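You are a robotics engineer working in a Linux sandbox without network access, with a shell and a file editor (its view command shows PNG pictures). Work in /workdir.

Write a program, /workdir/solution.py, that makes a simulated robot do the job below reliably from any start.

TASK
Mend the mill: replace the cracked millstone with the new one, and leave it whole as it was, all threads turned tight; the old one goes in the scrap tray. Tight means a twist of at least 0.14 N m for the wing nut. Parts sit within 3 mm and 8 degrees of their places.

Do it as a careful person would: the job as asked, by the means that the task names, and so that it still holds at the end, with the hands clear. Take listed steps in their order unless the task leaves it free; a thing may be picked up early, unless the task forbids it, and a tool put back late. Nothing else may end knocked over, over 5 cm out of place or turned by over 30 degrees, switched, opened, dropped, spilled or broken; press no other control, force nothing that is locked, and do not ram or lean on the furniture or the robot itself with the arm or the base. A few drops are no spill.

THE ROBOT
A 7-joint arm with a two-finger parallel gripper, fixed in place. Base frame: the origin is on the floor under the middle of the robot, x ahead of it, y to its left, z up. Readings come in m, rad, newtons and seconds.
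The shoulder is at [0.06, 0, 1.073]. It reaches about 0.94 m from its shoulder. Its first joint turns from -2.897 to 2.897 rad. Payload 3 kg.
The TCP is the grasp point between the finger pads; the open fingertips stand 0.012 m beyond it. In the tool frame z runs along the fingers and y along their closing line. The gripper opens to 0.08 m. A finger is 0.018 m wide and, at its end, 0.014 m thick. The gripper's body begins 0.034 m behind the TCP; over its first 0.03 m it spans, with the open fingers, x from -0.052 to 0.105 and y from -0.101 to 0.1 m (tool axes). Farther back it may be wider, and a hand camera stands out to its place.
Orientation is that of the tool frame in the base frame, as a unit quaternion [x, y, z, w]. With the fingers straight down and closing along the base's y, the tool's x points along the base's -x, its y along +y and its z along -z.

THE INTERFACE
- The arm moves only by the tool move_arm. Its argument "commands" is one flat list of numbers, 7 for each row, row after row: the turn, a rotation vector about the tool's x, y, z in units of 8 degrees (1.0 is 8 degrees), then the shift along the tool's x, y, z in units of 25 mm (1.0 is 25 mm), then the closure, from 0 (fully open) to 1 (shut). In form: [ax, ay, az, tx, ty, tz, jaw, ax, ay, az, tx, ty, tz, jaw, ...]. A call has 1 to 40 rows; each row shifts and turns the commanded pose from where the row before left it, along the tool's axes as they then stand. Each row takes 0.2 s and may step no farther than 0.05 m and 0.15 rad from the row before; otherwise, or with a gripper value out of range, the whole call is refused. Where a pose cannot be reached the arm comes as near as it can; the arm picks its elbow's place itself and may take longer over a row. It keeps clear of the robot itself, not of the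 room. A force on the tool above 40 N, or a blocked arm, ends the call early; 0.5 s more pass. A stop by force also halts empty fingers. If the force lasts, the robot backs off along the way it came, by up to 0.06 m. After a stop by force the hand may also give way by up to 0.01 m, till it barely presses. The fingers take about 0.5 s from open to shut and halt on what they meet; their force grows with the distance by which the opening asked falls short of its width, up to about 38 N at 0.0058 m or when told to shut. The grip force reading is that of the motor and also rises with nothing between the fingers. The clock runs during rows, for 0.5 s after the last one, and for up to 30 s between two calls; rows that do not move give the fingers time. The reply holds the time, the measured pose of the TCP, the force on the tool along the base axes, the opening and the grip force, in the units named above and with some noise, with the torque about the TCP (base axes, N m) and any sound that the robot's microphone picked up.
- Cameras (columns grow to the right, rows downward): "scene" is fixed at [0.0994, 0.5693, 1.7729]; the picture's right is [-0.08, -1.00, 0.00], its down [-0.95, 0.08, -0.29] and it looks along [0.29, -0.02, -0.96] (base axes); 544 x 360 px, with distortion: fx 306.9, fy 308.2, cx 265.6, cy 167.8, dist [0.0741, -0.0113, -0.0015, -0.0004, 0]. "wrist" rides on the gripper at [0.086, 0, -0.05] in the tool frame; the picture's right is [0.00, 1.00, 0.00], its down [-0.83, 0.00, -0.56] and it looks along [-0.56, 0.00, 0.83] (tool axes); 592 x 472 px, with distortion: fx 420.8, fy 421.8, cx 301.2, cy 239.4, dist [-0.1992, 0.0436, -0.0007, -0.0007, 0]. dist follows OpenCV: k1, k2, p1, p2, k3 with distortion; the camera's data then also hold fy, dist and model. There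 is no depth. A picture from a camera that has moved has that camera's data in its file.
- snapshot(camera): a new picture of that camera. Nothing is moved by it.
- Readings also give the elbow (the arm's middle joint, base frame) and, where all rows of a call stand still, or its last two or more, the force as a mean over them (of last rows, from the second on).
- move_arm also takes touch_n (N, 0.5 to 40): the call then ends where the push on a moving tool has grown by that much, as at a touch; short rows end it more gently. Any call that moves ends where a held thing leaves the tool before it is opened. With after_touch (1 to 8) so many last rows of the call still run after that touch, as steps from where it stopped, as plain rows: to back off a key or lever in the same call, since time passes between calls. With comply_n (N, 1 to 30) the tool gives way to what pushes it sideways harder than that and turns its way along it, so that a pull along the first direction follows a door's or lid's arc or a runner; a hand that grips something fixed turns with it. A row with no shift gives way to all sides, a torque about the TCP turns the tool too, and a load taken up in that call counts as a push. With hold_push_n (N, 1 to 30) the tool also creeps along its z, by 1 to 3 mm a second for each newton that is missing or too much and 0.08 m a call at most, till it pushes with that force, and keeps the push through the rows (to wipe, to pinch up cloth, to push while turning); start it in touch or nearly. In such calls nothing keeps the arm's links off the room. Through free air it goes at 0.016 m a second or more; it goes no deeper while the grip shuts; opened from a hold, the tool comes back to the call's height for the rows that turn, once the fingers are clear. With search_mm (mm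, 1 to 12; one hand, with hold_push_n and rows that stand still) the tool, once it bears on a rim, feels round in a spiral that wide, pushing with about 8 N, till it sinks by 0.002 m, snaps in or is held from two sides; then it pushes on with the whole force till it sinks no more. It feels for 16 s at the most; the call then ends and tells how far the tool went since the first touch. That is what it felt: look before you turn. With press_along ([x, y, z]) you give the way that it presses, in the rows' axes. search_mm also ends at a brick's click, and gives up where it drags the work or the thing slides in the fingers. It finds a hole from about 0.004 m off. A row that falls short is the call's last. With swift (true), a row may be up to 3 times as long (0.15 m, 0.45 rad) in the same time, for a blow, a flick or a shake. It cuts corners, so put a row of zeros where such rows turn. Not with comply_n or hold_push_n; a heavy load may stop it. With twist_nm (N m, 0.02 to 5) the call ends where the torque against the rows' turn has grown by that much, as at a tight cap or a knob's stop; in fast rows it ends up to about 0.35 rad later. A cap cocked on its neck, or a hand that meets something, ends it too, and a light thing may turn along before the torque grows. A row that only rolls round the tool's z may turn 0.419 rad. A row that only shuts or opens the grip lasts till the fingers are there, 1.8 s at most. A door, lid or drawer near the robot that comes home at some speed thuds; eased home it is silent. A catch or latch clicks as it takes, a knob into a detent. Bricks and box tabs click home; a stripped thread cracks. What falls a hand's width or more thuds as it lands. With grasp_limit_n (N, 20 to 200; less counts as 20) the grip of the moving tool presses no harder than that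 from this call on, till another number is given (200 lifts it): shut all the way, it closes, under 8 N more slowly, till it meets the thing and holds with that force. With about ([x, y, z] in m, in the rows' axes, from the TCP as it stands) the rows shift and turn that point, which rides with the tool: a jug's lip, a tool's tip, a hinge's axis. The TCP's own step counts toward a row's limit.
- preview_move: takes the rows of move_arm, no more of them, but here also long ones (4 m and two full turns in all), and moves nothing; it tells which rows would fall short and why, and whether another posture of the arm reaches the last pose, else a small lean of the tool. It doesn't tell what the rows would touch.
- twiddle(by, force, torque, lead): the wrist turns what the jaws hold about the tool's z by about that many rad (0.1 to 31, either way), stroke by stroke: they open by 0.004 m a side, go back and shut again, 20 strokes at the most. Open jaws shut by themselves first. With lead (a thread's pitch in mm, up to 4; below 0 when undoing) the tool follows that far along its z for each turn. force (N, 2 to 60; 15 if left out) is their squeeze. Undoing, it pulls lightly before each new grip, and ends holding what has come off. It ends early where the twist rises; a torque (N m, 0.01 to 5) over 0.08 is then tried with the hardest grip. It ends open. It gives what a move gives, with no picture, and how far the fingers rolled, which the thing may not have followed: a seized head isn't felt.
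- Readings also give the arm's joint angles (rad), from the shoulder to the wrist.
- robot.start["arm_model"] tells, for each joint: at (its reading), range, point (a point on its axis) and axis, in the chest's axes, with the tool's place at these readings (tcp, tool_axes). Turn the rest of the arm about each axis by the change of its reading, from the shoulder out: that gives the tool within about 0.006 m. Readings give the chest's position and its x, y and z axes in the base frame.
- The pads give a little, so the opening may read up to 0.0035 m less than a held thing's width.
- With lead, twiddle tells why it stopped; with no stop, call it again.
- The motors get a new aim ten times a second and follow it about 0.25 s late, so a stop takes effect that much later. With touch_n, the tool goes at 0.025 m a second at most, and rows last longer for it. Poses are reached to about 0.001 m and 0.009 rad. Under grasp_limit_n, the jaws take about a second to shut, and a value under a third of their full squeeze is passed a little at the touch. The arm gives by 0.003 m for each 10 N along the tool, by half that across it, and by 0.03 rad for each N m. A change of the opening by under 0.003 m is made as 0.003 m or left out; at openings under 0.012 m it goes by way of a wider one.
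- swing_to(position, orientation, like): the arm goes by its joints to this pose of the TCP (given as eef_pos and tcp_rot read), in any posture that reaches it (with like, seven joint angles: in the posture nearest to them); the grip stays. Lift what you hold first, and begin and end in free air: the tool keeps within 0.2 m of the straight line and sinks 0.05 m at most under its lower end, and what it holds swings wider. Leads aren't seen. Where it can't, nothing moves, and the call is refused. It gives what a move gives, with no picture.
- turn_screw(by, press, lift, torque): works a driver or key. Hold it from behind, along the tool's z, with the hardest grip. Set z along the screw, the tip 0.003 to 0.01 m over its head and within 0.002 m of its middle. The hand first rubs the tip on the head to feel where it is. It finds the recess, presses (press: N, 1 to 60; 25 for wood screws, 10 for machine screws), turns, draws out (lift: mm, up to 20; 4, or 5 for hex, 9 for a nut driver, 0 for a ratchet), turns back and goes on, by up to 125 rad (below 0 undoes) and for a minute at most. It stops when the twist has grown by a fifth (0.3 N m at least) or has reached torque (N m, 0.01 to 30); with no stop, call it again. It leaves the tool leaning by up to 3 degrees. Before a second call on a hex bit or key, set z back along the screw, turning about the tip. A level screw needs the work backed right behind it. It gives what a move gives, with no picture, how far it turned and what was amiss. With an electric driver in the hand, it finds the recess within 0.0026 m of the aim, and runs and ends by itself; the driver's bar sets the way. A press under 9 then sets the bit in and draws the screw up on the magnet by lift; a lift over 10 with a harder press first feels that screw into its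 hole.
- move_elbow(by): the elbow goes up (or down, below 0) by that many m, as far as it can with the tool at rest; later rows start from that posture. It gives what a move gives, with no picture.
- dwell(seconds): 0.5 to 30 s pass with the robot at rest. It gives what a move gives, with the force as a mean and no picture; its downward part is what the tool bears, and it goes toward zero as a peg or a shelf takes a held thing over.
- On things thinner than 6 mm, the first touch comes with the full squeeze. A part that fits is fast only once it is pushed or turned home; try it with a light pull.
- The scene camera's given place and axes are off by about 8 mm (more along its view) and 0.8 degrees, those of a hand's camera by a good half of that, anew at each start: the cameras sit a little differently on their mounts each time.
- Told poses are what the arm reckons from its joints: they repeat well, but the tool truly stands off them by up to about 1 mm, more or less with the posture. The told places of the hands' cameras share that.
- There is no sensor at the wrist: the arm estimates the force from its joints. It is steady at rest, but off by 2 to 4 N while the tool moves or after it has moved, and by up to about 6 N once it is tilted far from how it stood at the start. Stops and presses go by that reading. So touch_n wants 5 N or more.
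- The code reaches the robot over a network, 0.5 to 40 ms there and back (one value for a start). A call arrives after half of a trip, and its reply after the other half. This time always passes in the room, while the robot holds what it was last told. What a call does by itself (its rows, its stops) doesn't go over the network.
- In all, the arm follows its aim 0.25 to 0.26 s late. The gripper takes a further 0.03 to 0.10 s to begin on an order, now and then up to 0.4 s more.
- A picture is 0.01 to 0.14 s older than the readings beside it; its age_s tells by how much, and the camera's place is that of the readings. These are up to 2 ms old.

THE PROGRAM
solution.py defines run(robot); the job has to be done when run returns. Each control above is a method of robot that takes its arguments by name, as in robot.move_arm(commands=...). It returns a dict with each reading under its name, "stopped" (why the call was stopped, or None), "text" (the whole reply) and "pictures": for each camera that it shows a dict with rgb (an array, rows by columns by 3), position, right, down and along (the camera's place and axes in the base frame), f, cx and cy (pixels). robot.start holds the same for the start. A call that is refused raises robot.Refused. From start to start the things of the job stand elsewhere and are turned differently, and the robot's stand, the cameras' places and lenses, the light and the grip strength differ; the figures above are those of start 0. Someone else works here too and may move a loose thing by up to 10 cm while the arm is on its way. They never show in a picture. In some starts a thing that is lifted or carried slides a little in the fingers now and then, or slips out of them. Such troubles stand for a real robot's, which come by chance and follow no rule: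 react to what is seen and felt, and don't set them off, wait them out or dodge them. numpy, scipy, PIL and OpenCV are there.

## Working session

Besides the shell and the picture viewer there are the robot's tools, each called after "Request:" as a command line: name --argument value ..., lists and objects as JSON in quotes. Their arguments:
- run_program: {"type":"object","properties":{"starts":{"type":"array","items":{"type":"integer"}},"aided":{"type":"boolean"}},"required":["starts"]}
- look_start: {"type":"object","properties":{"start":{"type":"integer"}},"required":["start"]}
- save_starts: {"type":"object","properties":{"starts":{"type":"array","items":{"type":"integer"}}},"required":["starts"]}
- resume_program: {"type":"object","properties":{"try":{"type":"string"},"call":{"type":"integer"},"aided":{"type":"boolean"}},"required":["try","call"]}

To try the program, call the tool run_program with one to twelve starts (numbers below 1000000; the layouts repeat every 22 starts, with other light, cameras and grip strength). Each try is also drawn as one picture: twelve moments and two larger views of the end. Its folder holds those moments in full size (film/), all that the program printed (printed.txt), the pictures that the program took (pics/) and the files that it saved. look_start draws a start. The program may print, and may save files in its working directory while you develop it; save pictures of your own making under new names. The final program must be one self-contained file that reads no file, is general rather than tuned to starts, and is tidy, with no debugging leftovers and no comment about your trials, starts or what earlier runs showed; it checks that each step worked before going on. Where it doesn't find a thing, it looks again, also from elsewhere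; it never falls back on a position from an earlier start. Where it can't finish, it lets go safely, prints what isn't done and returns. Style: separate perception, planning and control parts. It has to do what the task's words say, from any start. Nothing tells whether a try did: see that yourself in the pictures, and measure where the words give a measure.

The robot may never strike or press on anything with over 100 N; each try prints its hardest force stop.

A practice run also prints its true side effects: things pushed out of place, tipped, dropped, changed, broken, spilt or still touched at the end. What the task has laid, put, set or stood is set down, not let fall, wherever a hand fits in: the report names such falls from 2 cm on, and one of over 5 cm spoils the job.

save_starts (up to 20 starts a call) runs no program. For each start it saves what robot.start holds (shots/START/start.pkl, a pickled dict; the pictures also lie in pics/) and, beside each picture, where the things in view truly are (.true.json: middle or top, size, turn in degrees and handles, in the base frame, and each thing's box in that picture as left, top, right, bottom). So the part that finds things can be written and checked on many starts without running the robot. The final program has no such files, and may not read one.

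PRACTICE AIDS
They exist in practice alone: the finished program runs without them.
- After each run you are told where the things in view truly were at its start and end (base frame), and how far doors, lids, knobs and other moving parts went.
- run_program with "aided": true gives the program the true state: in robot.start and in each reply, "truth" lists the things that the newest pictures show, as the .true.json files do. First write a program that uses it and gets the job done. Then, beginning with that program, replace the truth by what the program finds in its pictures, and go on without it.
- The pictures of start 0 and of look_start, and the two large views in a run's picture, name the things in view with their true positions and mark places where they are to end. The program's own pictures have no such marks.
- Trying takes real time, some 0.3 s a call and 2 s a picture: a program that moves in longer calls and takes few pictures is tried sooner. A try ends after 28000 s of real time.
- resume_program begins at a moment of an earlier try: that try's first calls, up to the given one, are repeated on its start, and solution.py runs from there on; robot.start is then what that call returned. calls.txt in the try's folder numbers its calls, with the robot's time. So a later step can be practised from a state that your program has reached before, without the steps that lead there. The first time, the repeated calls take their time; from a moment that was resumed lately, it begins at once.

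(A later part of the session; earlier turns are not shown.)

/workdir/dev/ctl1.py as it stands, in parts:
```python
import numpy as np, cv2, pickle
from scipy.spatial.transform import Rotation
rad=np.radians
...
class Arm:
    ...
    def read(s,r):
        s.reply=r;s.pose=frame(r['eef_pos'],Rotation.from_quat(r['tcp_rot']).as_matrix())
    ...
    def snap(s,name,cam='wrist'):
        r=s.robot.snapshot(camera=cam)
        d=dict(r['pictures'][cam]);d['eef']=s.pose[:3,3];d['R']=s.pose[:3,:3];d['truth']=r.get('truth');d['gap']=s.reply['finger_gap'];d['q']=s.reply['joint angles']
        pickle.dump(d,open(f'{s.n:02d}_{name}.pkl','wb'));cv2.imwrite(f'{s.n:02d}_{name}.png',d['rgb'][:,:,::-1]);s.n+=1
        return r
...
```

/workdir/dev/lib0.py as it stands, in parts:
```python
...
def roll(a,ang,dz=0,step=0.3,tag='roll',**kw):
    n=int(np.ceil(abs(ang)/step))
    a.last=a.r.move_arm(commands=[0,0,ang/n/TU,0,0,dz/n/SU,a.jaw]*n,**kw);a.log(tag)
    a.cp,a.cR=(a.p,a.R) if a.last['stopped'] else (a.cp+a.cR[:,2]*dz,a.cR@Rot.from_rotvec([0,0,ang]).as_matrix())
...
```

View /workdir/dev/a.png

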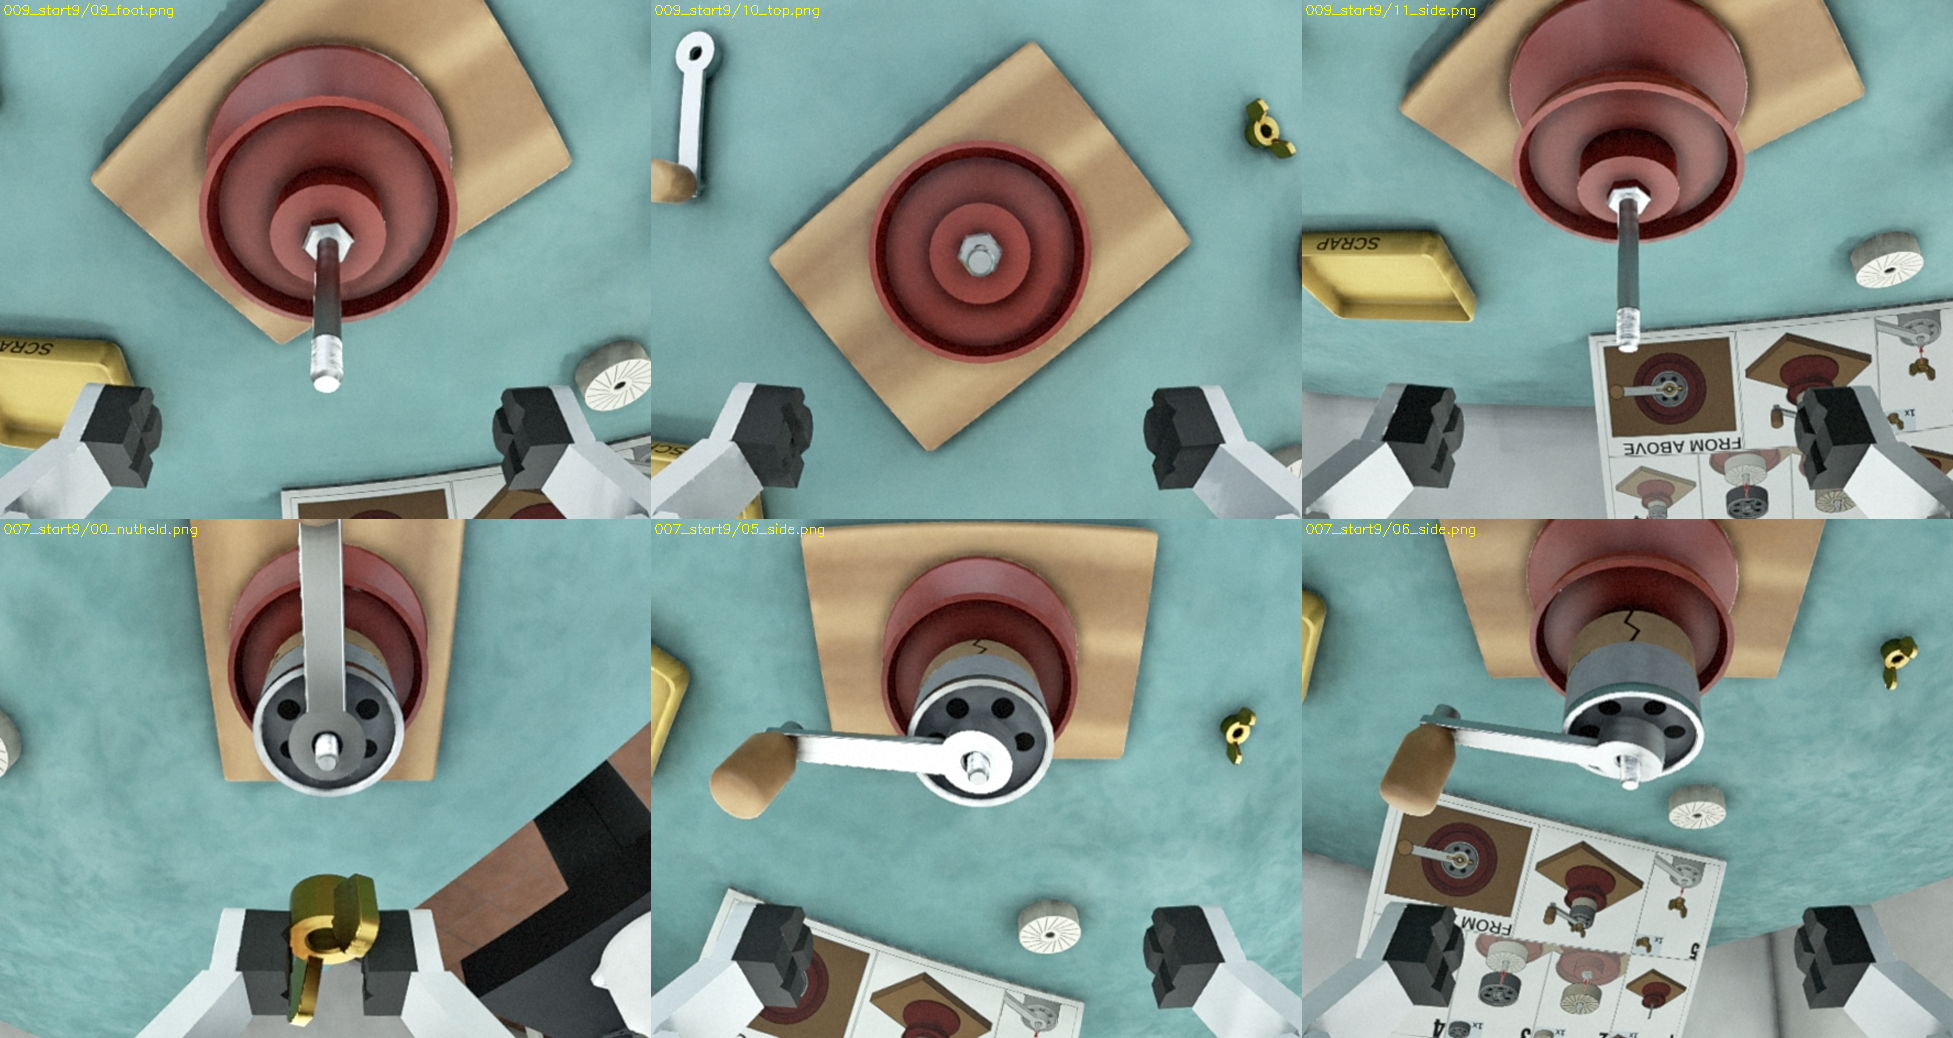

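View /workdir/dev/b.png

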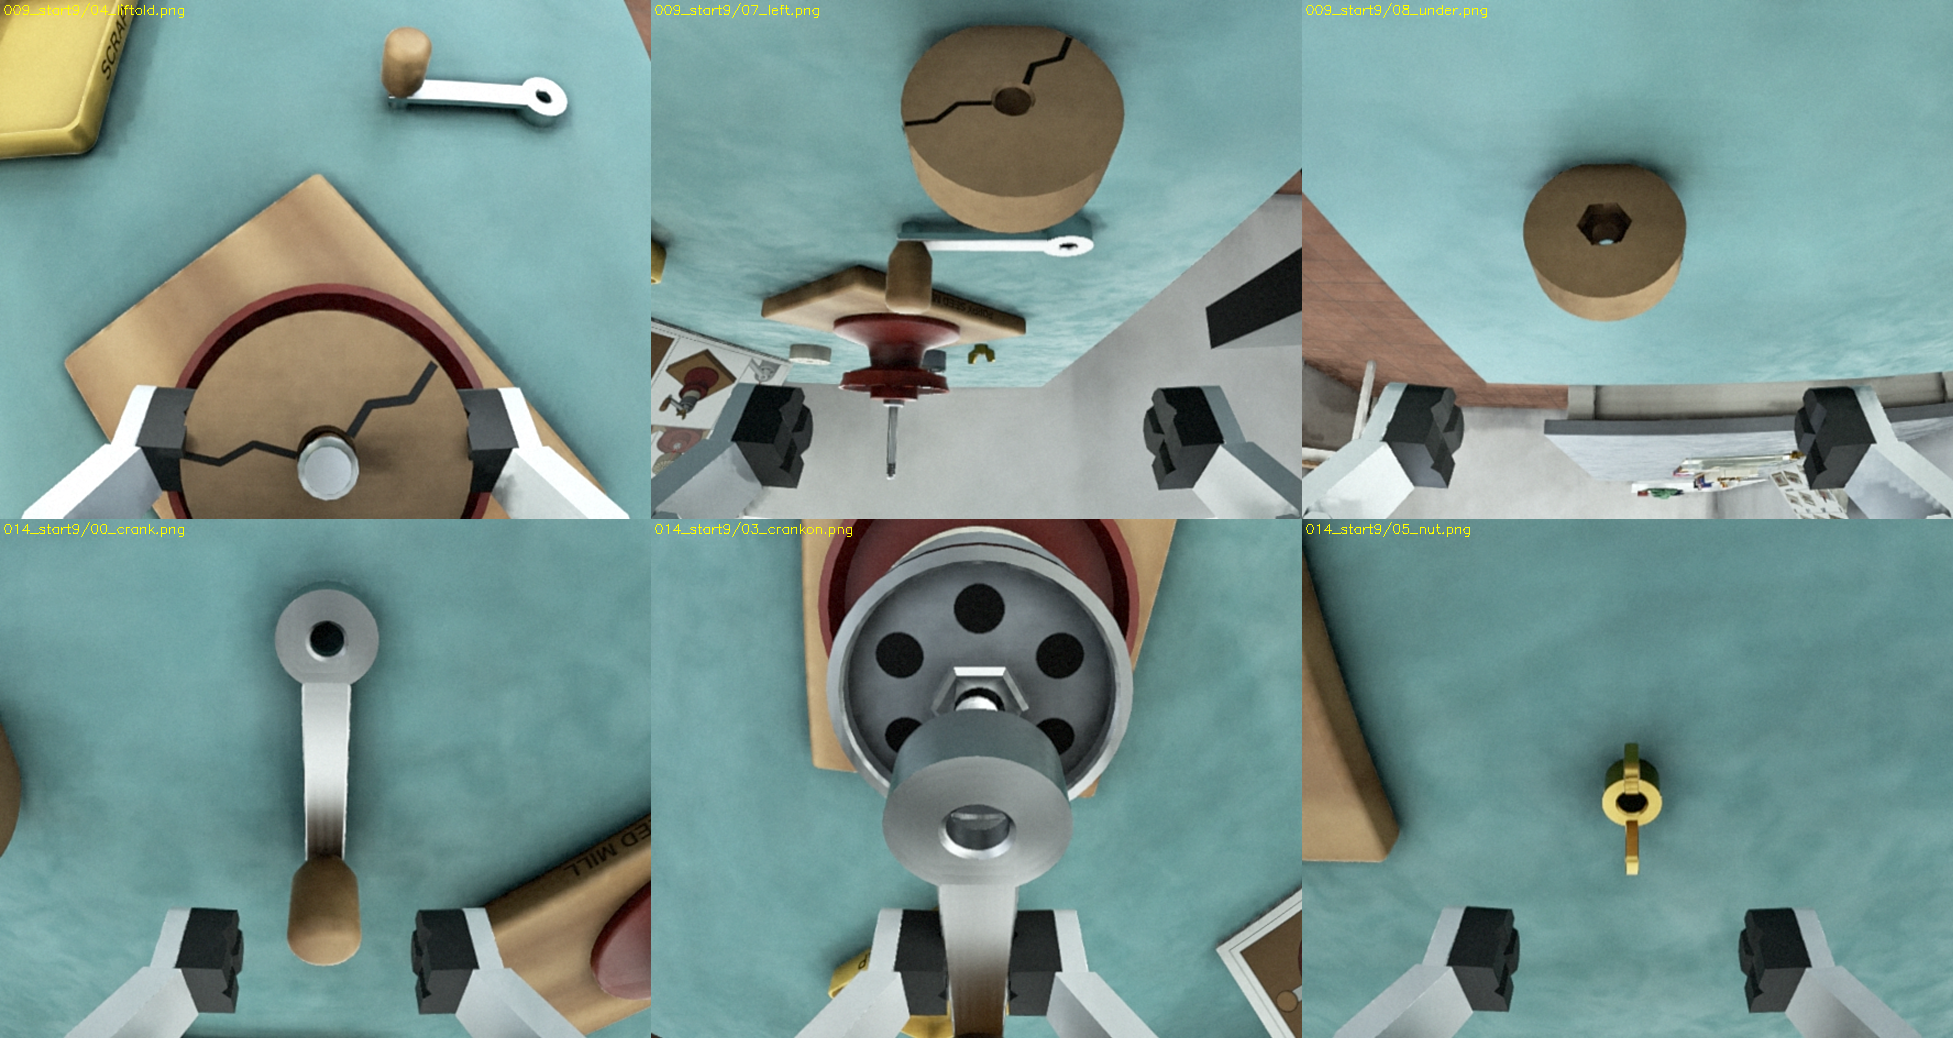

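```bash
cd /workdir; mkdir -p src; python - <<'E'
import pickle,numpy as np
d=pickle.load(open('runs/016_start0/02_vert.pkl','rb'))
print({k:v for k,v in d.items() if k not in('rgb','truth')})
for f in ('02_vert','05_lean','06_lean'):
  for s in (0,3,7):
    d=pickle.load(open(f'runs/016_start{s}/{f}.pkl','rb'))
    C=np.column_stack([d['right'],d['down'],d['along']]);print(np.round(d['R'].T@(d['position']-d['eef']),5),np.round(d['R'].T@C,4).ravel())
E
cat > src/10_geometry.py <<'E'
"""Mend the seed mill: take it apart, scrap the cracked stone and rebuild it with the new one."""
import itertools

import cv2
import numpy as np
from scipy.spatial.transform import Rotation

rad = np.radians
UP = np.array([0.0, 0.0, 1.0])


# ---------------------------------------------------------------- geometry

def turn(vector):
    return Rotation.from_rotvec(vector).as_matrix()


def turn_vector(matrix):
    return Rotation.from_matrix(matrix).as_rotvec()


def frame(position=(0, 0, 0), axes=np.eye(3)):
    pose = np.eye(4)
    pose[:3, :3], pose[:3, 3] = axes, position
    return pose


def upright(position, yaw):
    return frame(position, turn(UP * yaw))


def invert(pose):
    return frame(-pose[:3, :3].T @ pose[:3, 3], pose[:3, :3].T)


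def carry(pose, points):
    return np.asarray(points) @ pose[:3, :3].T + pose[:3, 3]


def shifted(pose, shift):
    return frame(pose[:3, 3] + shift, pose[:3, :3])


def turned(pose, vector, centre):
    """The pose after a turn about a point, both given in the base frame."""
    return frame(centre, turn(vector)) @ frame(-np.asarray(centre)) @ pose


def yaw_of(pose):
    return np.arctan2(pose[1, 0], pose[0, 0])


def tilt_of(pose):
    return np.arccos(np.clip(pose[2, 2], -1, 1))


def wrap(angle, period=2 * np.pi):
    return (angle + period / 2) % period - period / 2


def heading(angle):
    return np.stack([np.cos(angle), np.sin(angle), np.zeros_like(angle, dtype=float)], -1)


def length(vector):
    return np.linalg.norm(vector, axis=-1)


E
cat > src/20_shape.py <<'E'
# ---------------------------------------------------------------- shapes of the things

class Shape:
    """A rigid thing as the edges that a picture shows of it and the convex solids that fill it.

    Edges run anticlockwise seen from above; their sign says whether the inner side is the
    brighter (1) or the darker (-1) one, or that this is unknown (0).
    """

    def __init__(self, spacing):
        self.spacing = spacing
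        self.marks = np.zeros((0, 7))
        self.cones = []
        self.solids = []

    def line(self, start, end, sign=0):
        start, end = np.array(start, float), np.array(end, float)
        count = max(2, int(length(end - start) / self.spacing))
        points = start + np.outer((np.arange(count) + 0.5) / count, end - start)
        self._mark(points, np.tile((end - start) / length(end - start), (count, 1)), sign)

    def loop(self, corners, sign=0):
        for start, end in zip(corners, np.roll(corners, -1, 0)):
            self.line(start, end, sign)

    def ring(self, radius, z, sign=0, centre=(0, 0)):
        count = max(12, int(2 * np.pi * radius / self.spacing))
        angles = np.arange(count) * 2 * np.pi / count
        self._mark(radius * heading(angles) + [*centre, z], heading(angles + np.pi / 2), sign)

    def cone(self, low_radius, low, high_radius, high, centre=(0, 0), outline=True):
        around = heading(np.arange(24) * np.pi / 12)
        self.solid(np.vstack([low_radius * around + [*centre, low], high_radius * around + [*centre, high]]))
        if outline:
            self.cones.append((low_radius, low, high_radius, high, np.array([*centre, 0.0])))

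    def block(self, low, high):
        self.solid(np.array(list(itertools.product(*zip(low, high)))))

    def solid(self, corners):
        planes = np.unique(np.round(ConvexHull(corners).equations, 6), axis=0)
        self.solids.append((corners, planes))

    def _mark(self, points, tangents, sign):
        self.marks = np.vstack([self.marks, np.column_stack([points, tangents, np.full(len(points), sign)])])

    def edges(self, eye):
        """Edge samples (point, tangent, sign), with the outlines of round parts as seen from eye."""
        marks = [self.marks]
        for low_radius, low, high_radius, high, centre in self.cones:
            away = eye - centre
            radius = low_radius + (high_radius - low_radius) * (away[2] - low) / (high - low)
            if abs(radius) >= length(away[:2]):
                continue
            count = max(2, int((high - low) / self.spacing))
            for side in (-1, 1):
                out = heading(np.arctan2(away[1], away[0]) + side * np.arccos(radius / length(away[:2])))
                run = (high_radius - low_radius) * out + (high - low) * UP
                points = centre + low_radius * out + low * UP + np.outer((np.arange(count) + 0.5) / count, run)
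                marks.append(np.column_stack([points, np.tile([*run / length(run), 0], (count, 1))]))
        return np.vstack(marks)

    def hides(self, points, eye, margin):
        """Which points lie behind the solids, grown by margin; all in the shape's own frame."""
        hidden = np.zeros(len(points), bool)
        for _, planes in self.solids:
            start = points @ planes[:, :3].T + planes[:, 3] - margin
            rate = (eye - points) @ planes[:, :3].T + 1e-12
            crossing = -start / rate
            enter = np.where(rate < 0, crossing, 0).max(1).clip(0)
            leave = np.where(rate > 0, crossing, 1).min(1).clip(None, 1)
            hidden |= enter < leave
        return hidden

    def distance(self, points):
        """A lower bound of each point's distance from the solids, below zero inside them."""
        return np.min([(points @ planes[:, :3].T + planes[:, 3]).max(-1) for _, planes in self.solids], 0)

    def corners(self):
        return np.vstack([corners for corners, _ in self.solids])


def rectangle(half_x, half_y, z):
    return np.array([[half_x, half_y, z], [-half_x, half_y, z], [-half_x, -half_y, z], [half_x, -half_y, z]])


E
sed -i 's/^from scipy.spatial.transform import Rotation/from scipy.spatial import ConvexHull\nfrom scipy.spatial.transform import Rotation/' src/10_geometry.py
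```

```text
{'position': array([0.32  , 0.5595, 1.0488]), 'right': array([-1.579e-01,  9.875e-01, -9.000e-04]), 'down': array([0.8179, 0.1313, 0.5603]), 'along': array([ 0.5533,  0.0877, -0.8283]), 'f': 420.8, 'cx': 301.2, 'cy': 239.4, 'fy': 421.8, 'dist': array([-0.1992,  0.0436, -0.0007, -0.0007,  0.    ]), 'model': 'radial', 'age_s': 0.04, 'eef': array([0.4054, 0.5735, 0.9993]), 'R': array([[-0.98751915, -0.15748831, -0.00183554],
       [-0.15748431,  0.98751915, -0.00215146],
       [ 0.00215146, -0.00183554, -0.999996  ]]), 'gap': 0.0799, 'q': [0.827, 0.445, 0.237, 1.655, -0.117, 1.059, 0.941]}
[ 0.08665 -0.00047 -0.04931] [ 4.000e-04 -8.272e-01 -5.620e-01  1.000e+00 -2.000e-04  1.000e-03
 -9.000e-04 -5.621e-01  8.271e-01]
[ 0.08652  0.00037 -0.04939] [ 0.002  -0.8262 -0.5635  1.      0.0011  0.002  -0.001  -0.5635  0.8262]
[ 8.616e-02  3.000e-05 -4.930e-02] [ 1.000e-03 -8.268e-01 -5.625e-01  1.000e+00  1.000e-03  2.000e-04
  5.000e-04 -5.626e-01  8.268e-01]
[ 0.08498  0.00048 -0.05016] [-9.000e-04 -8.263e-01 -5.632e-01  1.000e+00 -1.100e-03 -2.000e-04
 -5.000e-04 -5.632e-01  8.263e-01]
[ 0.08533 -0.00011 -0.05009] [-1.0000e-04 -8.2670e-01 -5.6270e-01  1.0001e+00  9.0000e-04 -1.5000e-03
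  1.9000e-03 -5.6260e-01  8.2670e-01]
[ 0.08537 -0.00035 -0.0503 ] [-6.000e-04 -8.271e-01 -5.621e-01  1.000e+00 -7.000e-04 -1.000e-04
 -3.000e-04 -5.620e-01  8.272e-01]
[ 0.08549 -0.0002  -0.04985] [-2.000e-03 -8.280e-01 -5.608e-01  9.999e-01 -1.500e-03 -1.300e-03
  2.000e-04 -5.608e-01  8.279e-01]
[ 0.08577 -0.00033 -0.04964] [ 3.300e-03 -8.272e-01 -5.620e-01  9.999e-01  2.300e-03  2.600e-03
 -9.000e-04 -5.619e-01  8.272e-01]
[ 0.08561  0.00023 -0.04978] [-1.000e-04 -8.266e-01 -5.628e-01  1.000e+00 -1.000e-03  1.200e-03
 -1.500e-03 -5.628e-01  8.265e-01]
```

```bash
cd /workdir; cat > src/30_view.py <<'E'
# ---------------------------------------------------------------- perception

def camera_pose(picture):
    axes = np.column_stack([picture['right'], picture['down'], picture['along']])
    return frame(picture['position'], turn(turn_vector(axes)))


def chroma(rgb):
    logs = np.log(rgb.astype(np.float32) + 6)
    return logs[..., [0, 2]] - logs[..., [1]]


def commonest_chroma(rgb):
    values = chroma(cv2.blur(rgb, (5, 5)))[::3, ::3].reshape(-1, 2)
    counts, first, second = np.histogram2d(*values.T, bins=60, range=[[-1.5, 1.5]] * 2)
    row, column = np.unravel_index(cv2.blur(counts, (3, 3)).argmax(), counts.shape)
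    return np.array([first[row], second[column]]) + 0.025


class Mount:
    """How the hand camera sits on the tool: as told, and the correction found by calibration."""

    def __init__(self, told, table_chroma):
        self.told = told
        self.correction = np.eye(4)
        self.table_chroma = table_chroma


class View:
    """One picture of the hand camera, with its colours scaled so that the table is (1, 1, 1)."""

    def __init__(self, picture, mount, gap):
        self.mount = mount
        self.told = camera_pose(picture)
        self.tool = self.told @ invert(mount.told)
        self.hand = hand_shape(gap)
        self.focal = np.array([picture['f'], picture['fy']])
        self.centre = np.array([picture['cx'], picture['cy']])
        self.lens = np.array(picture['dist'], float)
        rgb = np.asarray(picture['rgb'])
        self.size = np.array(rgb.shape[1::-1])
        smooth = cv2.GaussianBlur(rgb, (0, 0), 1.2)
        alike = length(chroma(smooth) - mount.table_chroma) < 0.2
        table = np.median(smooth[alike] if alike.sum() > 500 else smooth.reshape(-1, 3), axis=0)
        self.image = cv2.GaussianBlur(rgb.astype(np.float32), (0, 0), 0.6) * np.float32(1 / table[1])
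        self.colour = (smooth / table).astype(np.float32)

    @property
    def camera(self):
        return self.told @ self.mount.correction

    @property
    def eye(self):
        return self.camera[:3, 3]

    def project(self, points):
        """Pixels of base-frame points; those far outside the picture get a place off it."""
        local = carry(invert(self.camera), points)
        depth = np.maximum(local[..., 2], 1e-3)
        x, y = np.clip(local[..., 0] / depth, -1.2, 1.2), np.clip(local[..., 1] / depth, -1.2, 1.2)
        k1, k2, p1, p2, k3 = self.lens
        square = x * x + y * y
        scale = 1 + square * (k1 + square * (k2 + square * k3))
        bent = np.stack([x * scale + 2 * p1 * x * y + p2 * (square + 2 * x * x),
                         y * scale + p1 * (square + 2 * y * y) + 2 * p2 * x * y], -1)
        return bent * self.focal + self.centre

    def on_level(self, pixels, z):
        """Where the rays through these pixels meet the level plane at height z."""
        matrix = np.array([[self.focal[0], 0, self.centre[0]], [0, self.focal[1], self.centre[1]], [0, 0, 1]])
        flat = cv2.undistortPoints(np.array(pixels, float).reshape(-1, 1, 2), matrix, self.lens)[:, 0]
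        rays = np.column_stack([flat, np.ones(len(flat))]) @ self.camera[:3, :3].T
        return self.eye + rays * ((z - self.eye[2]) / np.minimum(rays[:, 2], -1e-3))[:, None]

    def inside(self, pixels, border=3):
        return np.all((pixels > border) & (pixels < self.size - 1 - border), -1)

    def sees(self, points, others=()):
        """Which points lie in the picture and behind neither the fingers nor the other things."""
        seen = self.inside(self.project(points))
        for shape, pose in [(self.hand, self.tool), *others]:
            back = invert(pose)
            seen[seen] = ~shape.hides(carry(back, points[seen]), carry(back, self.eye), 0.001)
        return seen

    def edges(self, shape, pose, others=()):
        """The visible edge samples of a shape at a pose, in the shape's frame."""
        eye = carry(invert(pose), self.eye)
        marks = shape.edges(eye)
        marks = marks[~shape.hides(marks[:, :3], eye, -0.0005)]
        return marks[self.sees(carry(pose, marks[:, :3]), others)]

    def normals(self, points, tangents):
        """Pixels of edge samples and the unit steps across the edges toward their inner sides."""
        pixels = self.project(points)
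        run = self.project(points + 1e-4 * tangents) - pixels
        return pixels, run[..., ::-1] * [1, -1] / (length(run)[..., None] + 1e-9)


def sample(image, pixels):
    pixels = np.asarray(pixels, np.float32)
    return cv2.remap(image, pixels[..., 0], pixels[..., 1], cv2.INTER_LINEAR, borderMode=cv2.BORDER_REPLICATE)


def contrast(change, signs):
    """How strongly colour steps (last axis) speak for edges of the given signs."""
    return np.where(signs == 0, length(change) / np.sqrt(3), (signs * change.mean(-1)).clip(0))


def match_edges(view, shape, pose, reach, others=()):
    """For each visible edge sample, the step in pixels to the likeliest picture edge within reach.

    Returns the points, the steps, how a point's motion changes its step, and the edges' strengths.
    """
    marks = view.edges(shape, pose, others)
    points = carry(pose, marks[:, :3])
    if len(marks) == 0:
        return points, np.zeros(0), np.zeros((0, 3)), np.zeros(0)
    pixels, normals = view.normals(points, marks[:, 3:6] @ pose[:3, :3].T)
    steps = np.arange(-np.ceil(reach) - 2, np.ceil(reach) + 2.1, 0.5)
    across = pixels[:, None] + steps[:, None] * normals[:, None]
    along = normals[:, None, ::-1] * [1, -1]
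    profile = sum(sample(view.image, across + side * along) for side in (-1, 0, 1)) / 3
    strength = contrast(profile[:, 3:] - profile[:, :-3], marks[:, 6:])
    steps = (steps[3:] + steps[:-3])[1:-1] / 2
    before, here, after = strength[:, :-2], strength[:, 1:-1], strength[:, 2:]
    merit = np.sqrt(here) * np.exp(-(steps / reach) ** 2) * ((here >= before) & (here > after))
    best = np.arange(len(marks)), merit.argmax(1)
    bend = np.minimum(before[best] - 2 * here[best] + after[best], -1e-6)
    offsets = steps[best[1]] + (0.25 * (before[best] - after[best]) / bend).clip(-0.5, 0.5)
    slopes = np.column_stack([((view.project(points + 1e-5 * axis) - pixels) * normals).sum(1) / 1e-5
                              for axis in np.eye(3)])
    return points, offsets, slopes, np.where(merit[best] > 0, (here[best] - 0.015) / 0.04, 0).clip(0, 1)


def edge_weights(offsets, strengths, reach):
    return strengths / (1 + (offsets / (0.35 * reach)) ** 2) ** 2


def pose_error(pose, guess):
    return np.r_[pose[:3, 3] - guess[:3, 3], turn_vector(pose[:3, :3] @ guess[:3, :3].T)]


def nudged(pose, change):
    return frame(pose[:3, 3] + change[:3], turn(change[3:]) @ pose[:3, :3])


def fit(view, shape, guess, spread, others=(), reaches=(6, 5, 4, 3, 2, 2)):
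    """The pose near guess whose edges lie best on the picture's, and the share of edges that do.

    spread tells how far the pose may differ: shifts along and turns about the base axes.
    """
    pose, prior = guess, 1 / np.square(spread)
    for reach in reaches:
        points, offsets, slopes, strengths = match_edges(view, shape, pose, reach, others)
        if len(points) < 15:
            return pose, 0.0
        rates = np.hstack([slopes, np.cross(points - pose[:3, 3], slopes)])
        change = np.zeros(6)
        for _ in range(3):
            weighted = rates.T * edge_weights(offsets - rates @ change, strengths, reach) * 2 / reach ** 2
            change = np.linalg.solve(weighted @ rates + np.diag(prior),
                                     weighted @ offsets - prior * pose_error(pose, guess))
        pose = nudged(pose, change)
    return pose, float(np.mean(strengths * (np.abs(offsets - rates @ change) < 1)))


def calibrate(views, bodies, pose):
    """Correct the camera's mount from views of bodies that stand together at pose; returns that pose."""
    mount, guess = views[0].mount, pose
    prior = 1 / np.square([0.05, 0.05, 0.002, 0.001, 0.001, 1] + [0.005] * 3 + [0.01] * 3)
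    for reach in (14, 12, 10, 8, 6, 5, 4, 3, 3, 2, 2, 2):
        normal = np.diag(prior)
        pull = -prior * np.r_[pose_error(pose, guess), pose_error(mount.correction, np.eye(4))]
        for view, (index, (shape, seat)) in itertools.product(views, enumerate(bodies)):
            others = [(other, pose @ place) for other, place in bodies[index + 1:]]
            points, offsets, slopes, strengths = match_edges(view, shape, pose @ seat, reach, others)
            axes = view.told[:3, :3]
            rates = np.hstack([slopes, np.cross(points - pose[:3, 3], slopes),
                               -slopes @ axes, -np.cross(points - view.eye, slopes) @ axes])
            weighted = rates.T * edge_weights(offsets, strengths, reach) / reach ** 2
            normal += weighted @ rates
            pull += weighted @ offsets
        change = np.linalg.solve(normal, pull)
        pose, mount.correction = nudged(pose, change[:6]), nudged(mount.correction, change[6:])
    return pose


E
cat > dev/dv.py <<'E'
import pickle,glob,sys,time,os
_src=''.join(open(f).read() for f in sorted(glob.glob('/workdir/src/*.py')))
exec(compile(_src,'src','exec'))
np.set_printoptions(precision=4,suppress=True,linewidth=170)
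def truth(d,name):
    t=d['truth']
    if isinstance(t,dict):t=t['things']
    for x in t:
        if x['name']==name and 'centre' in x:return x
def mount_of(s):
    st=pickle.load(open(f'/workdir/shots/{s}/start.pkl','rb'));p=st['pictures']['wrist']
    tool=frame(st['eef_pos'],Rotation.from_quat(st['tcp_rot']).as_matrix())
    return Mount(invert(tool)@camera_pose(p),commonest_chroma(p['rgb']))
def load(f,m):
    d=pickle.load(open(f,'rb'));v=View(d,m,d['gap']);v.d=d;v.name=f[-28:];return v
def overlay(v,bodies,scale=2,crop=None,gam=0.8,text=''):
    im=(255*(v.d['rgb'][:,:,::-1]/255.)**gam).astype(np.uint8)
    P=[]
    for i,(sh,T) in enumerate(bodies):
        m=v.edges(sh,T,bodies[i+1:]);P.append(v.project(carry(T,m[:,:3])))
    x0=y0=0;sx=scale
    if crop:
        A=np.vstack(P) if sum(map(len,P)) else np.array([[0,0],[592,472.]]);c=(A.max(0)+A.min(0))/2;h=max((A.max(0)-A.min(0)).max()/2+12,20);sx=crop/2/h;x0,y0=c-h
        im=cv2.warpAffine(im,np.array([[sx,0,-sx*x0],[0,sx,-sx*y0]]),(crop,crop),flags=cv2.INTER_CUBIC)
    else:im=cv2.warpAffine(im,np.array([[sx,0,0],[0,sx,0.]]),(int(592*sx),int(472*sx)),flags=cv2.INTER_CUBIC)
    for k,p in enumerate(P):
        for x,y in p:cv2.circle(im,(int((x-x0)*sx*8),int((y-y0)*sx*8)),10,[(255,0,255),(0,255,0),(255,0,0),(0,0,255)][k%4],-1,cv2.LINE_AA,3)
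    cv2.putText(im,getattr(v,'name','')+' '+text,(3,14),0,0.45,(0,255,255),1)
    return im
def sheet(ims,cols,out='/workdir/dev/a.png'):
    ims=list(ims)
    while len(ims)%cols:ims.append(np.zeros_like(ims[0]))
    cv2.imwrite(out,np.vstack([np.hstack(ims[i:i+cols]) for i in range(0,len(ims),cols)]))
def fitdims(make,dims,obs,free=None,spread=[.01]*3+[.1]*3,reaches=(6,5,4,3,3,2,2,2),sig=0.003):
    """obs: list of [views, pose, others(, spread)]; joint GN on dims + poses"""
    dims=dict(dims);free=free or list(dims);nd=len(free);d0=np.array([dims[k] for k in free]);g=[o[1] for o in obs]
    for reach in reaches:
        sh=make(**dims);N=nd+6*len(obs);H=np.zeros((N,N));b=np.zeros(N)
        H[:nd,:nd]=np.eye(nd)/sig**2;b[:nd]=(d0-[dims[k] for k in free])/sig**2
        alts=[make(**{**dims,k:dims[k]+2e-6}) for k in free]
        for i,o in enumerate(obs):
            sl=np.r_[np.arange(nd),nd+6*i+np.arange(6)];pr=1/np.square(o[3] if len(o)>3 else spread)
            H[sl[nd:],sl[nd:]]+=pr;b[sl[nd:]]-=pr*pose_error(o[1],g[i])
            for v in o[0]:
                T=o[1];pts,off,slo,st=match_edges(v,sh,T,reach,o[2]);eye=carry(invert(T),v.eye)
                if len(pts)==0:continue
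                loc=carry(invert(T),pts);J=[]
                from scipy.spatial import cKDTree
                for al in alts:
                    E=al.edges(eye)[:,:3];dd,ix=cKDTree(E).query(loc);dv=(E[ix]-loc)/2e-6;dv[dd>2e-5]=0
                    J.append((dv@T[:3,:3].T*slo).sum(1))
                J=np.column_stack(J+[slo,np.cross(pts-T[:3,3],slo)]);W=J.T*edge_weights(off,st,reach)*2/reach**2
                H[np.ix_(sl,sl)]+=W@J;b[sl]+=W@off
        x=np.linalg.solve(H,b)
        for k,dx in zip(free,x):dims[k]+=dx
        for i,o in enumerate(obs):o[1]=nudged(o[1],x[nd+6*i:nd+6*i+6])
    sd=np.sqrt(np.diag(np.linalg.inv(H)))
    print(' '.join(f'{k}={dims[k]:.5f}({sd[i]*1e3:.2f})' for i,k in enumerate(free)))
    return dims
E
cat > src/25_parts.py <<'E'
def hand_shape(gap):
    shape = Shape(0.002)
    for side in (-1, 1):
        tip = [[x, side * (gap / 2 + y), z] for x in (-0.010, 0.010) for y in (0.001, 0.015) for z in (-0.009, 0.011)]
        root = [[x, side * (gap / 2 + y), -0.04] for x in (-0.012, 0.012) for y in (0.008, 0.028)]
        shape.solid(np.array(tip))
        shape.solid(np.array(tip[::2] + root))
    return shape


E
cat > dev/t1.py <<'E'
exec(open('/workdir/dev/dv.py').read())
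def foot(bx=.1,by=.075,bz=.015,fr=.058,fz=.018,rr=.048,ri=.045,rz=.070,pr=.02):
    s=Shape(0.003)
    s.loop(rectangle(bx,by,bz),1);s.block([-bx,-by,0],[bx,by,bz])
    s.ring(fr,fz,-1);s.cone(fr,fz,0.03,0.04,outline=False)
    s.ring(rr,rz);s.ring(ri,rz,-1);s.cone(rr,rz-0.012,rr,rz,outline=False)
    s.ring(pr,0.082,1);s.cone(pr,0.06,pr,0.082,outline=False)
    s.cone(.004,0.09,.004,0.149)
    return s
m=mount_of(9);print(m.told,m.table_chroma)
vs=[load(f,m) for f in sorted(glob.glob('runs/009_start9/*.pkl')) if f[-12:].split('_')[-1] in('foot.pkl','top.pkl','side.pkl','left.pkl')]
T=upright([.577,-.018,.74],rad(-51))
sheet([overlay(v,[(foot(),T)],1.5) for v in vs],2)
E
python dev/t1.py
```

```text
[[-0.0004 -0.8274 -0.5616  0.0865]
 [ 1.      0.0001 -0.0008 -0.    ]
 [ 0.0007 -0.5616  0.8274 -0.0498]
 [ 0.      0.      0.      1.    ]] [-0.425 -0.025]
```

View /workdir/dev/a.png

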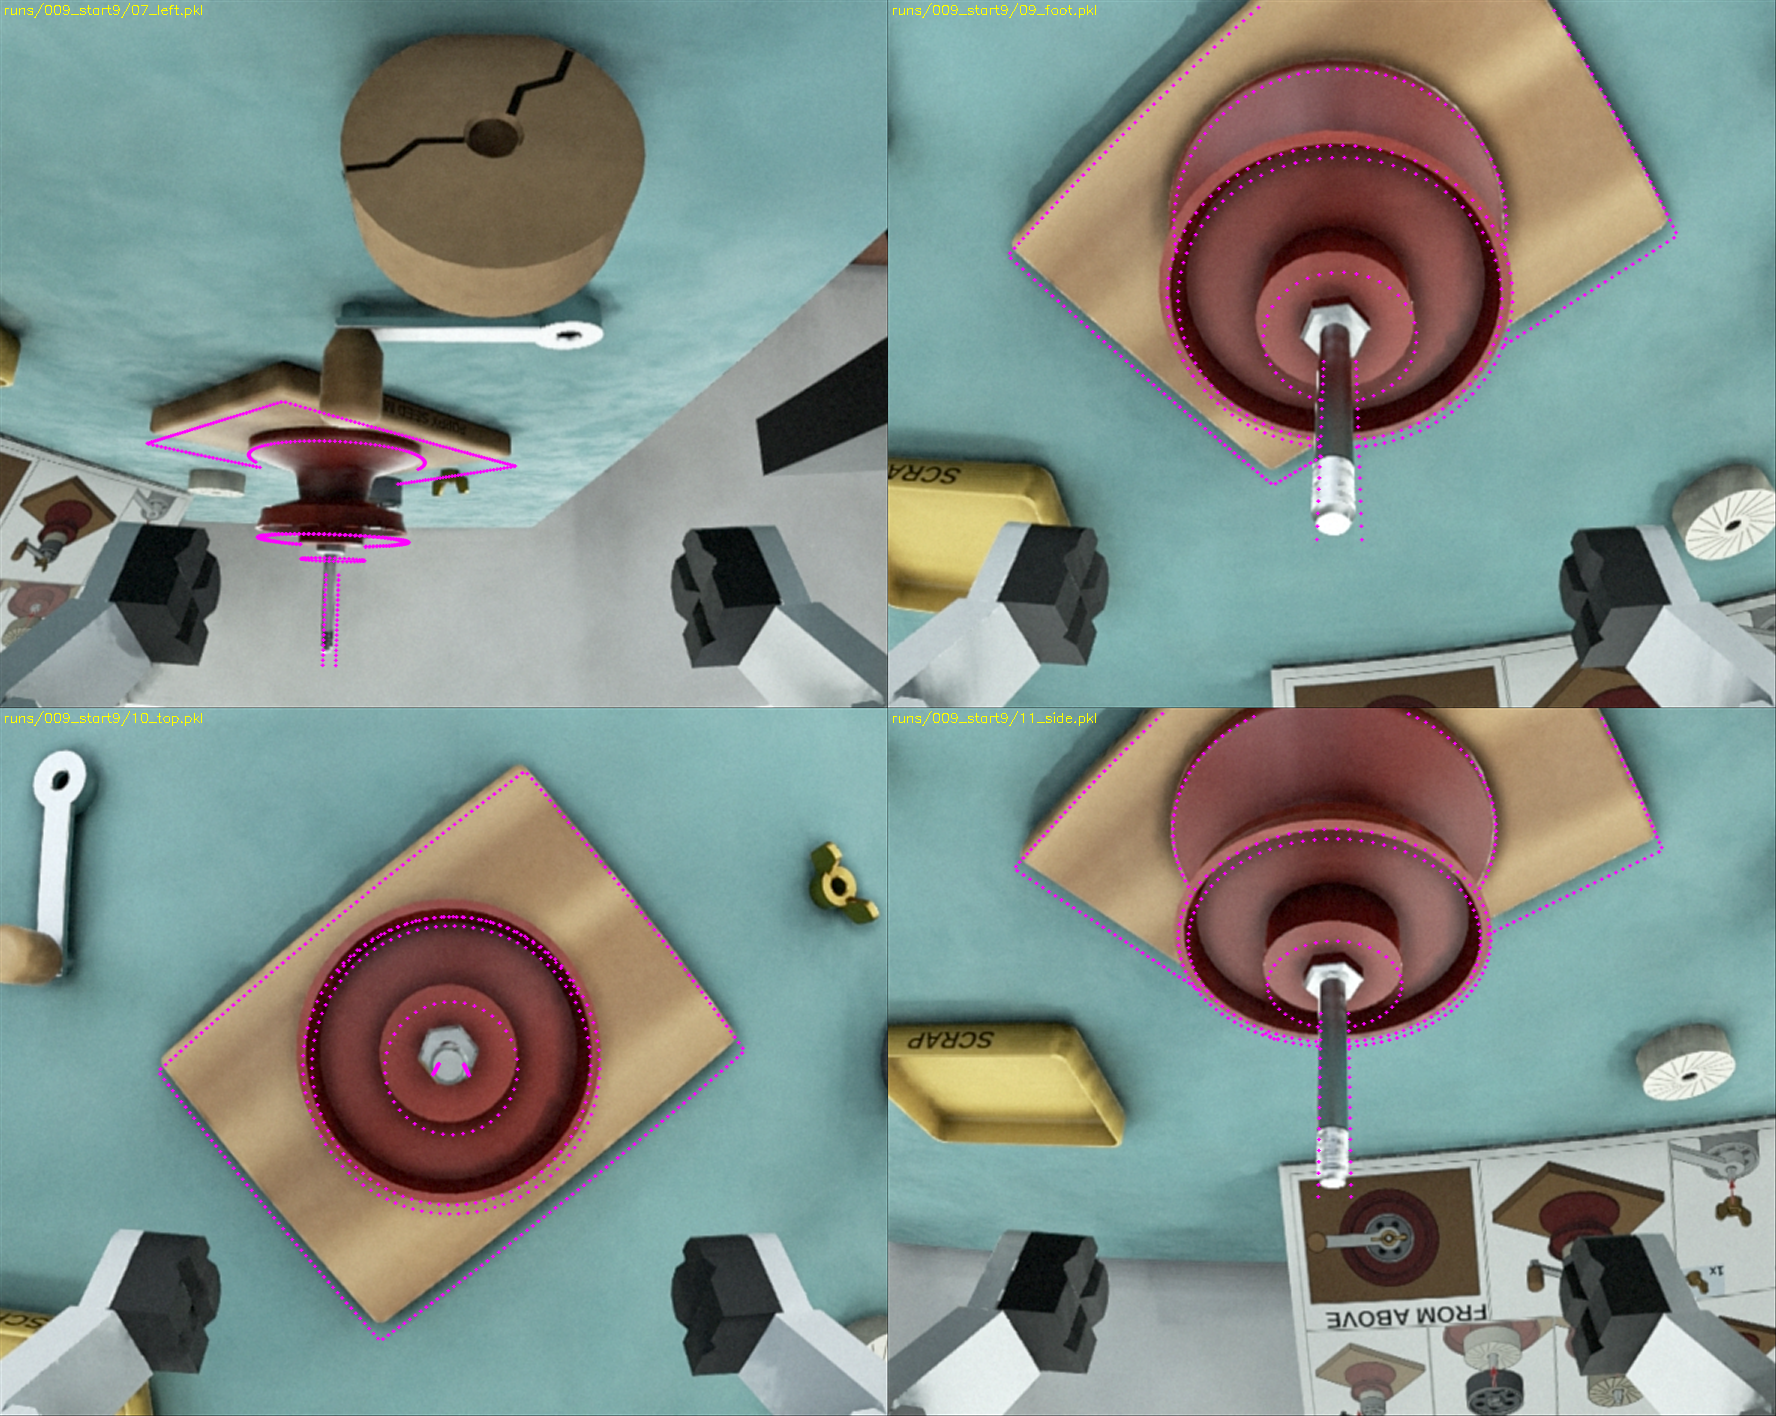

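```bash
cd /workdir; python - <<'E'
s=open('dev/dv.py').read()
s=s.replace("sig=0.003):","sig=0.003,mounts=()):")
s=s.replace("N=nd+6*len(obs);H","N=nd+6*len(obs)+6*len(mounts);H")
s=s.replace("        alts=[","        for j,mm in enumerate(mounts):\n            ms=nd+6*len(obs)+6*j+np.arange(6);pr=1/np.square([.005]*3+[.01]*3);H[ms,ms]+=pr;b[ms]-=pr*pose_error(mm.correction,np.eye(4))\n        alts=[")
s=s.replace("""                J=np.column_stack(J+[slo,np.cross(pts-T[:3,3],slo)]);W=J.T*edge_weights(off,st,reach)*2/reach**2
                H[np.ix_(sl,sl)]+=W@J;b[sl]+=W@off""","""                J=J+[slo,np.cross(pts-T[:3,3],slo)];s2=sl
                if v.mount in mounts:
                    ax=v.told[:3,:3];J+=[-slo@ax,-np.cross(pts-v.eye,slo)@ax];s2=np.r_[sl,nd+6*len(obs)+6*list(mounts).index(v.mount)+np.arange(6)]
                J=np.column_stack(J);W=J.T*edge_weights(off,st,reach)*2/reach**2
                H[np.ix_(s2,s2)]+=W@J;b[s2]+=W@off""")
s=s.replace("    sd=np.sqrt","        for j,mm in enumerate(mounts):mm.correction=nudged(mm.correction,x[nd+6*len(obs)+6*j:][:6])\n    sd=np.sqrt")
open('dev/dv.py','w').write(s)
E
cat > dev/t1.py <<'E'
exec(open('/workdir/dev/dv.py').read())
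D=dict(bx=.1,by=.075,bz=.015,fr=.059,fz=.018,rr=.0485,ri=.045,rz=.070,pr=.021,pz=.082,sr=.004,tr=.003,tz=.15)
def foot(bx,by,bz,fr,fz,rr,ri,rz,pr,pz,sr,tr,tz):
    s=Shape(0.003)
    s.loop(rectangle(bx,by,bz),1);s.block([-bx,-by,0],[bx,by,bz])
    s.ring(fr,fz,-1);s.cone(fr,fz,0.03,0.04,outline=False)
    s.ring(rr,rz);s.ring(ri,rz,-1);s.cone(rr,rz-0.012,rr,rz,outline=False)
    s.ring(pr,pz,1);s.cone(pr,0.06,pr,pz,outline=False)
    s.cone(sr,0.09,sr,0.148);s.ring(tr,tz,1)
    return s
m=mount_of(9)
vs=[load(f,m) for f in sorted(glob.glob('runs/009_start9/*.pkl')) if f[-12:].split('_')[-1] in('foot.pkl','top.pkl','side.pkl','left.pkl')]
T=upright([.577,-.018,.74],rad(-51))
T=calibrate(vs,[(foot(**D),np.eye(4))],T);print(T[:3,3],np.degrees(yaw_of(T)),pose_error(m.correction,np.eye(4)))
obs=[[vs,T,[],[.002,.002,.0001,1e-4,1e-4,.05]]]
D=fitdims(foot,D,obs,mounts=[m]);T=obs[0][1];print(T[:3,3],np.degrees(yaw_of(T)),pose_error(m.correction,np.eye(4)))
sheet([overlay(v,[(foot(**D),T)],crop=800) for v in vs],2)
E
time python dev/t1.py
```

```text
[ 0.5776 -0.0156  0.7388] -50.861672634549045 [ 0.0037  0.0033 -0.0015 -0.0037 -0.0042  0.0012]
bx=0.09936(0.35) by=0.07396(0.24) bz=0.01712(0.42) fr=0.05756(0.24) fz=0.01762(0.45) rr=0.04896(0.17) ri=0.04590(0.16) rz=0.07329(0.28) pr=0.02108(0.11) pz=0.08173(0.30) sr=0.00388(0.07) tr=0.00324(0.14) tz=0.15006(0.28)
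[ 0.5777 -0.0177  0.7388] -50.75380076255013 [ 0.001   0.0025 -0.002  -0.0121  0.0015  0.0008]
real	0m1.017s
user	0m1.181s
sys	0m0.056s
```

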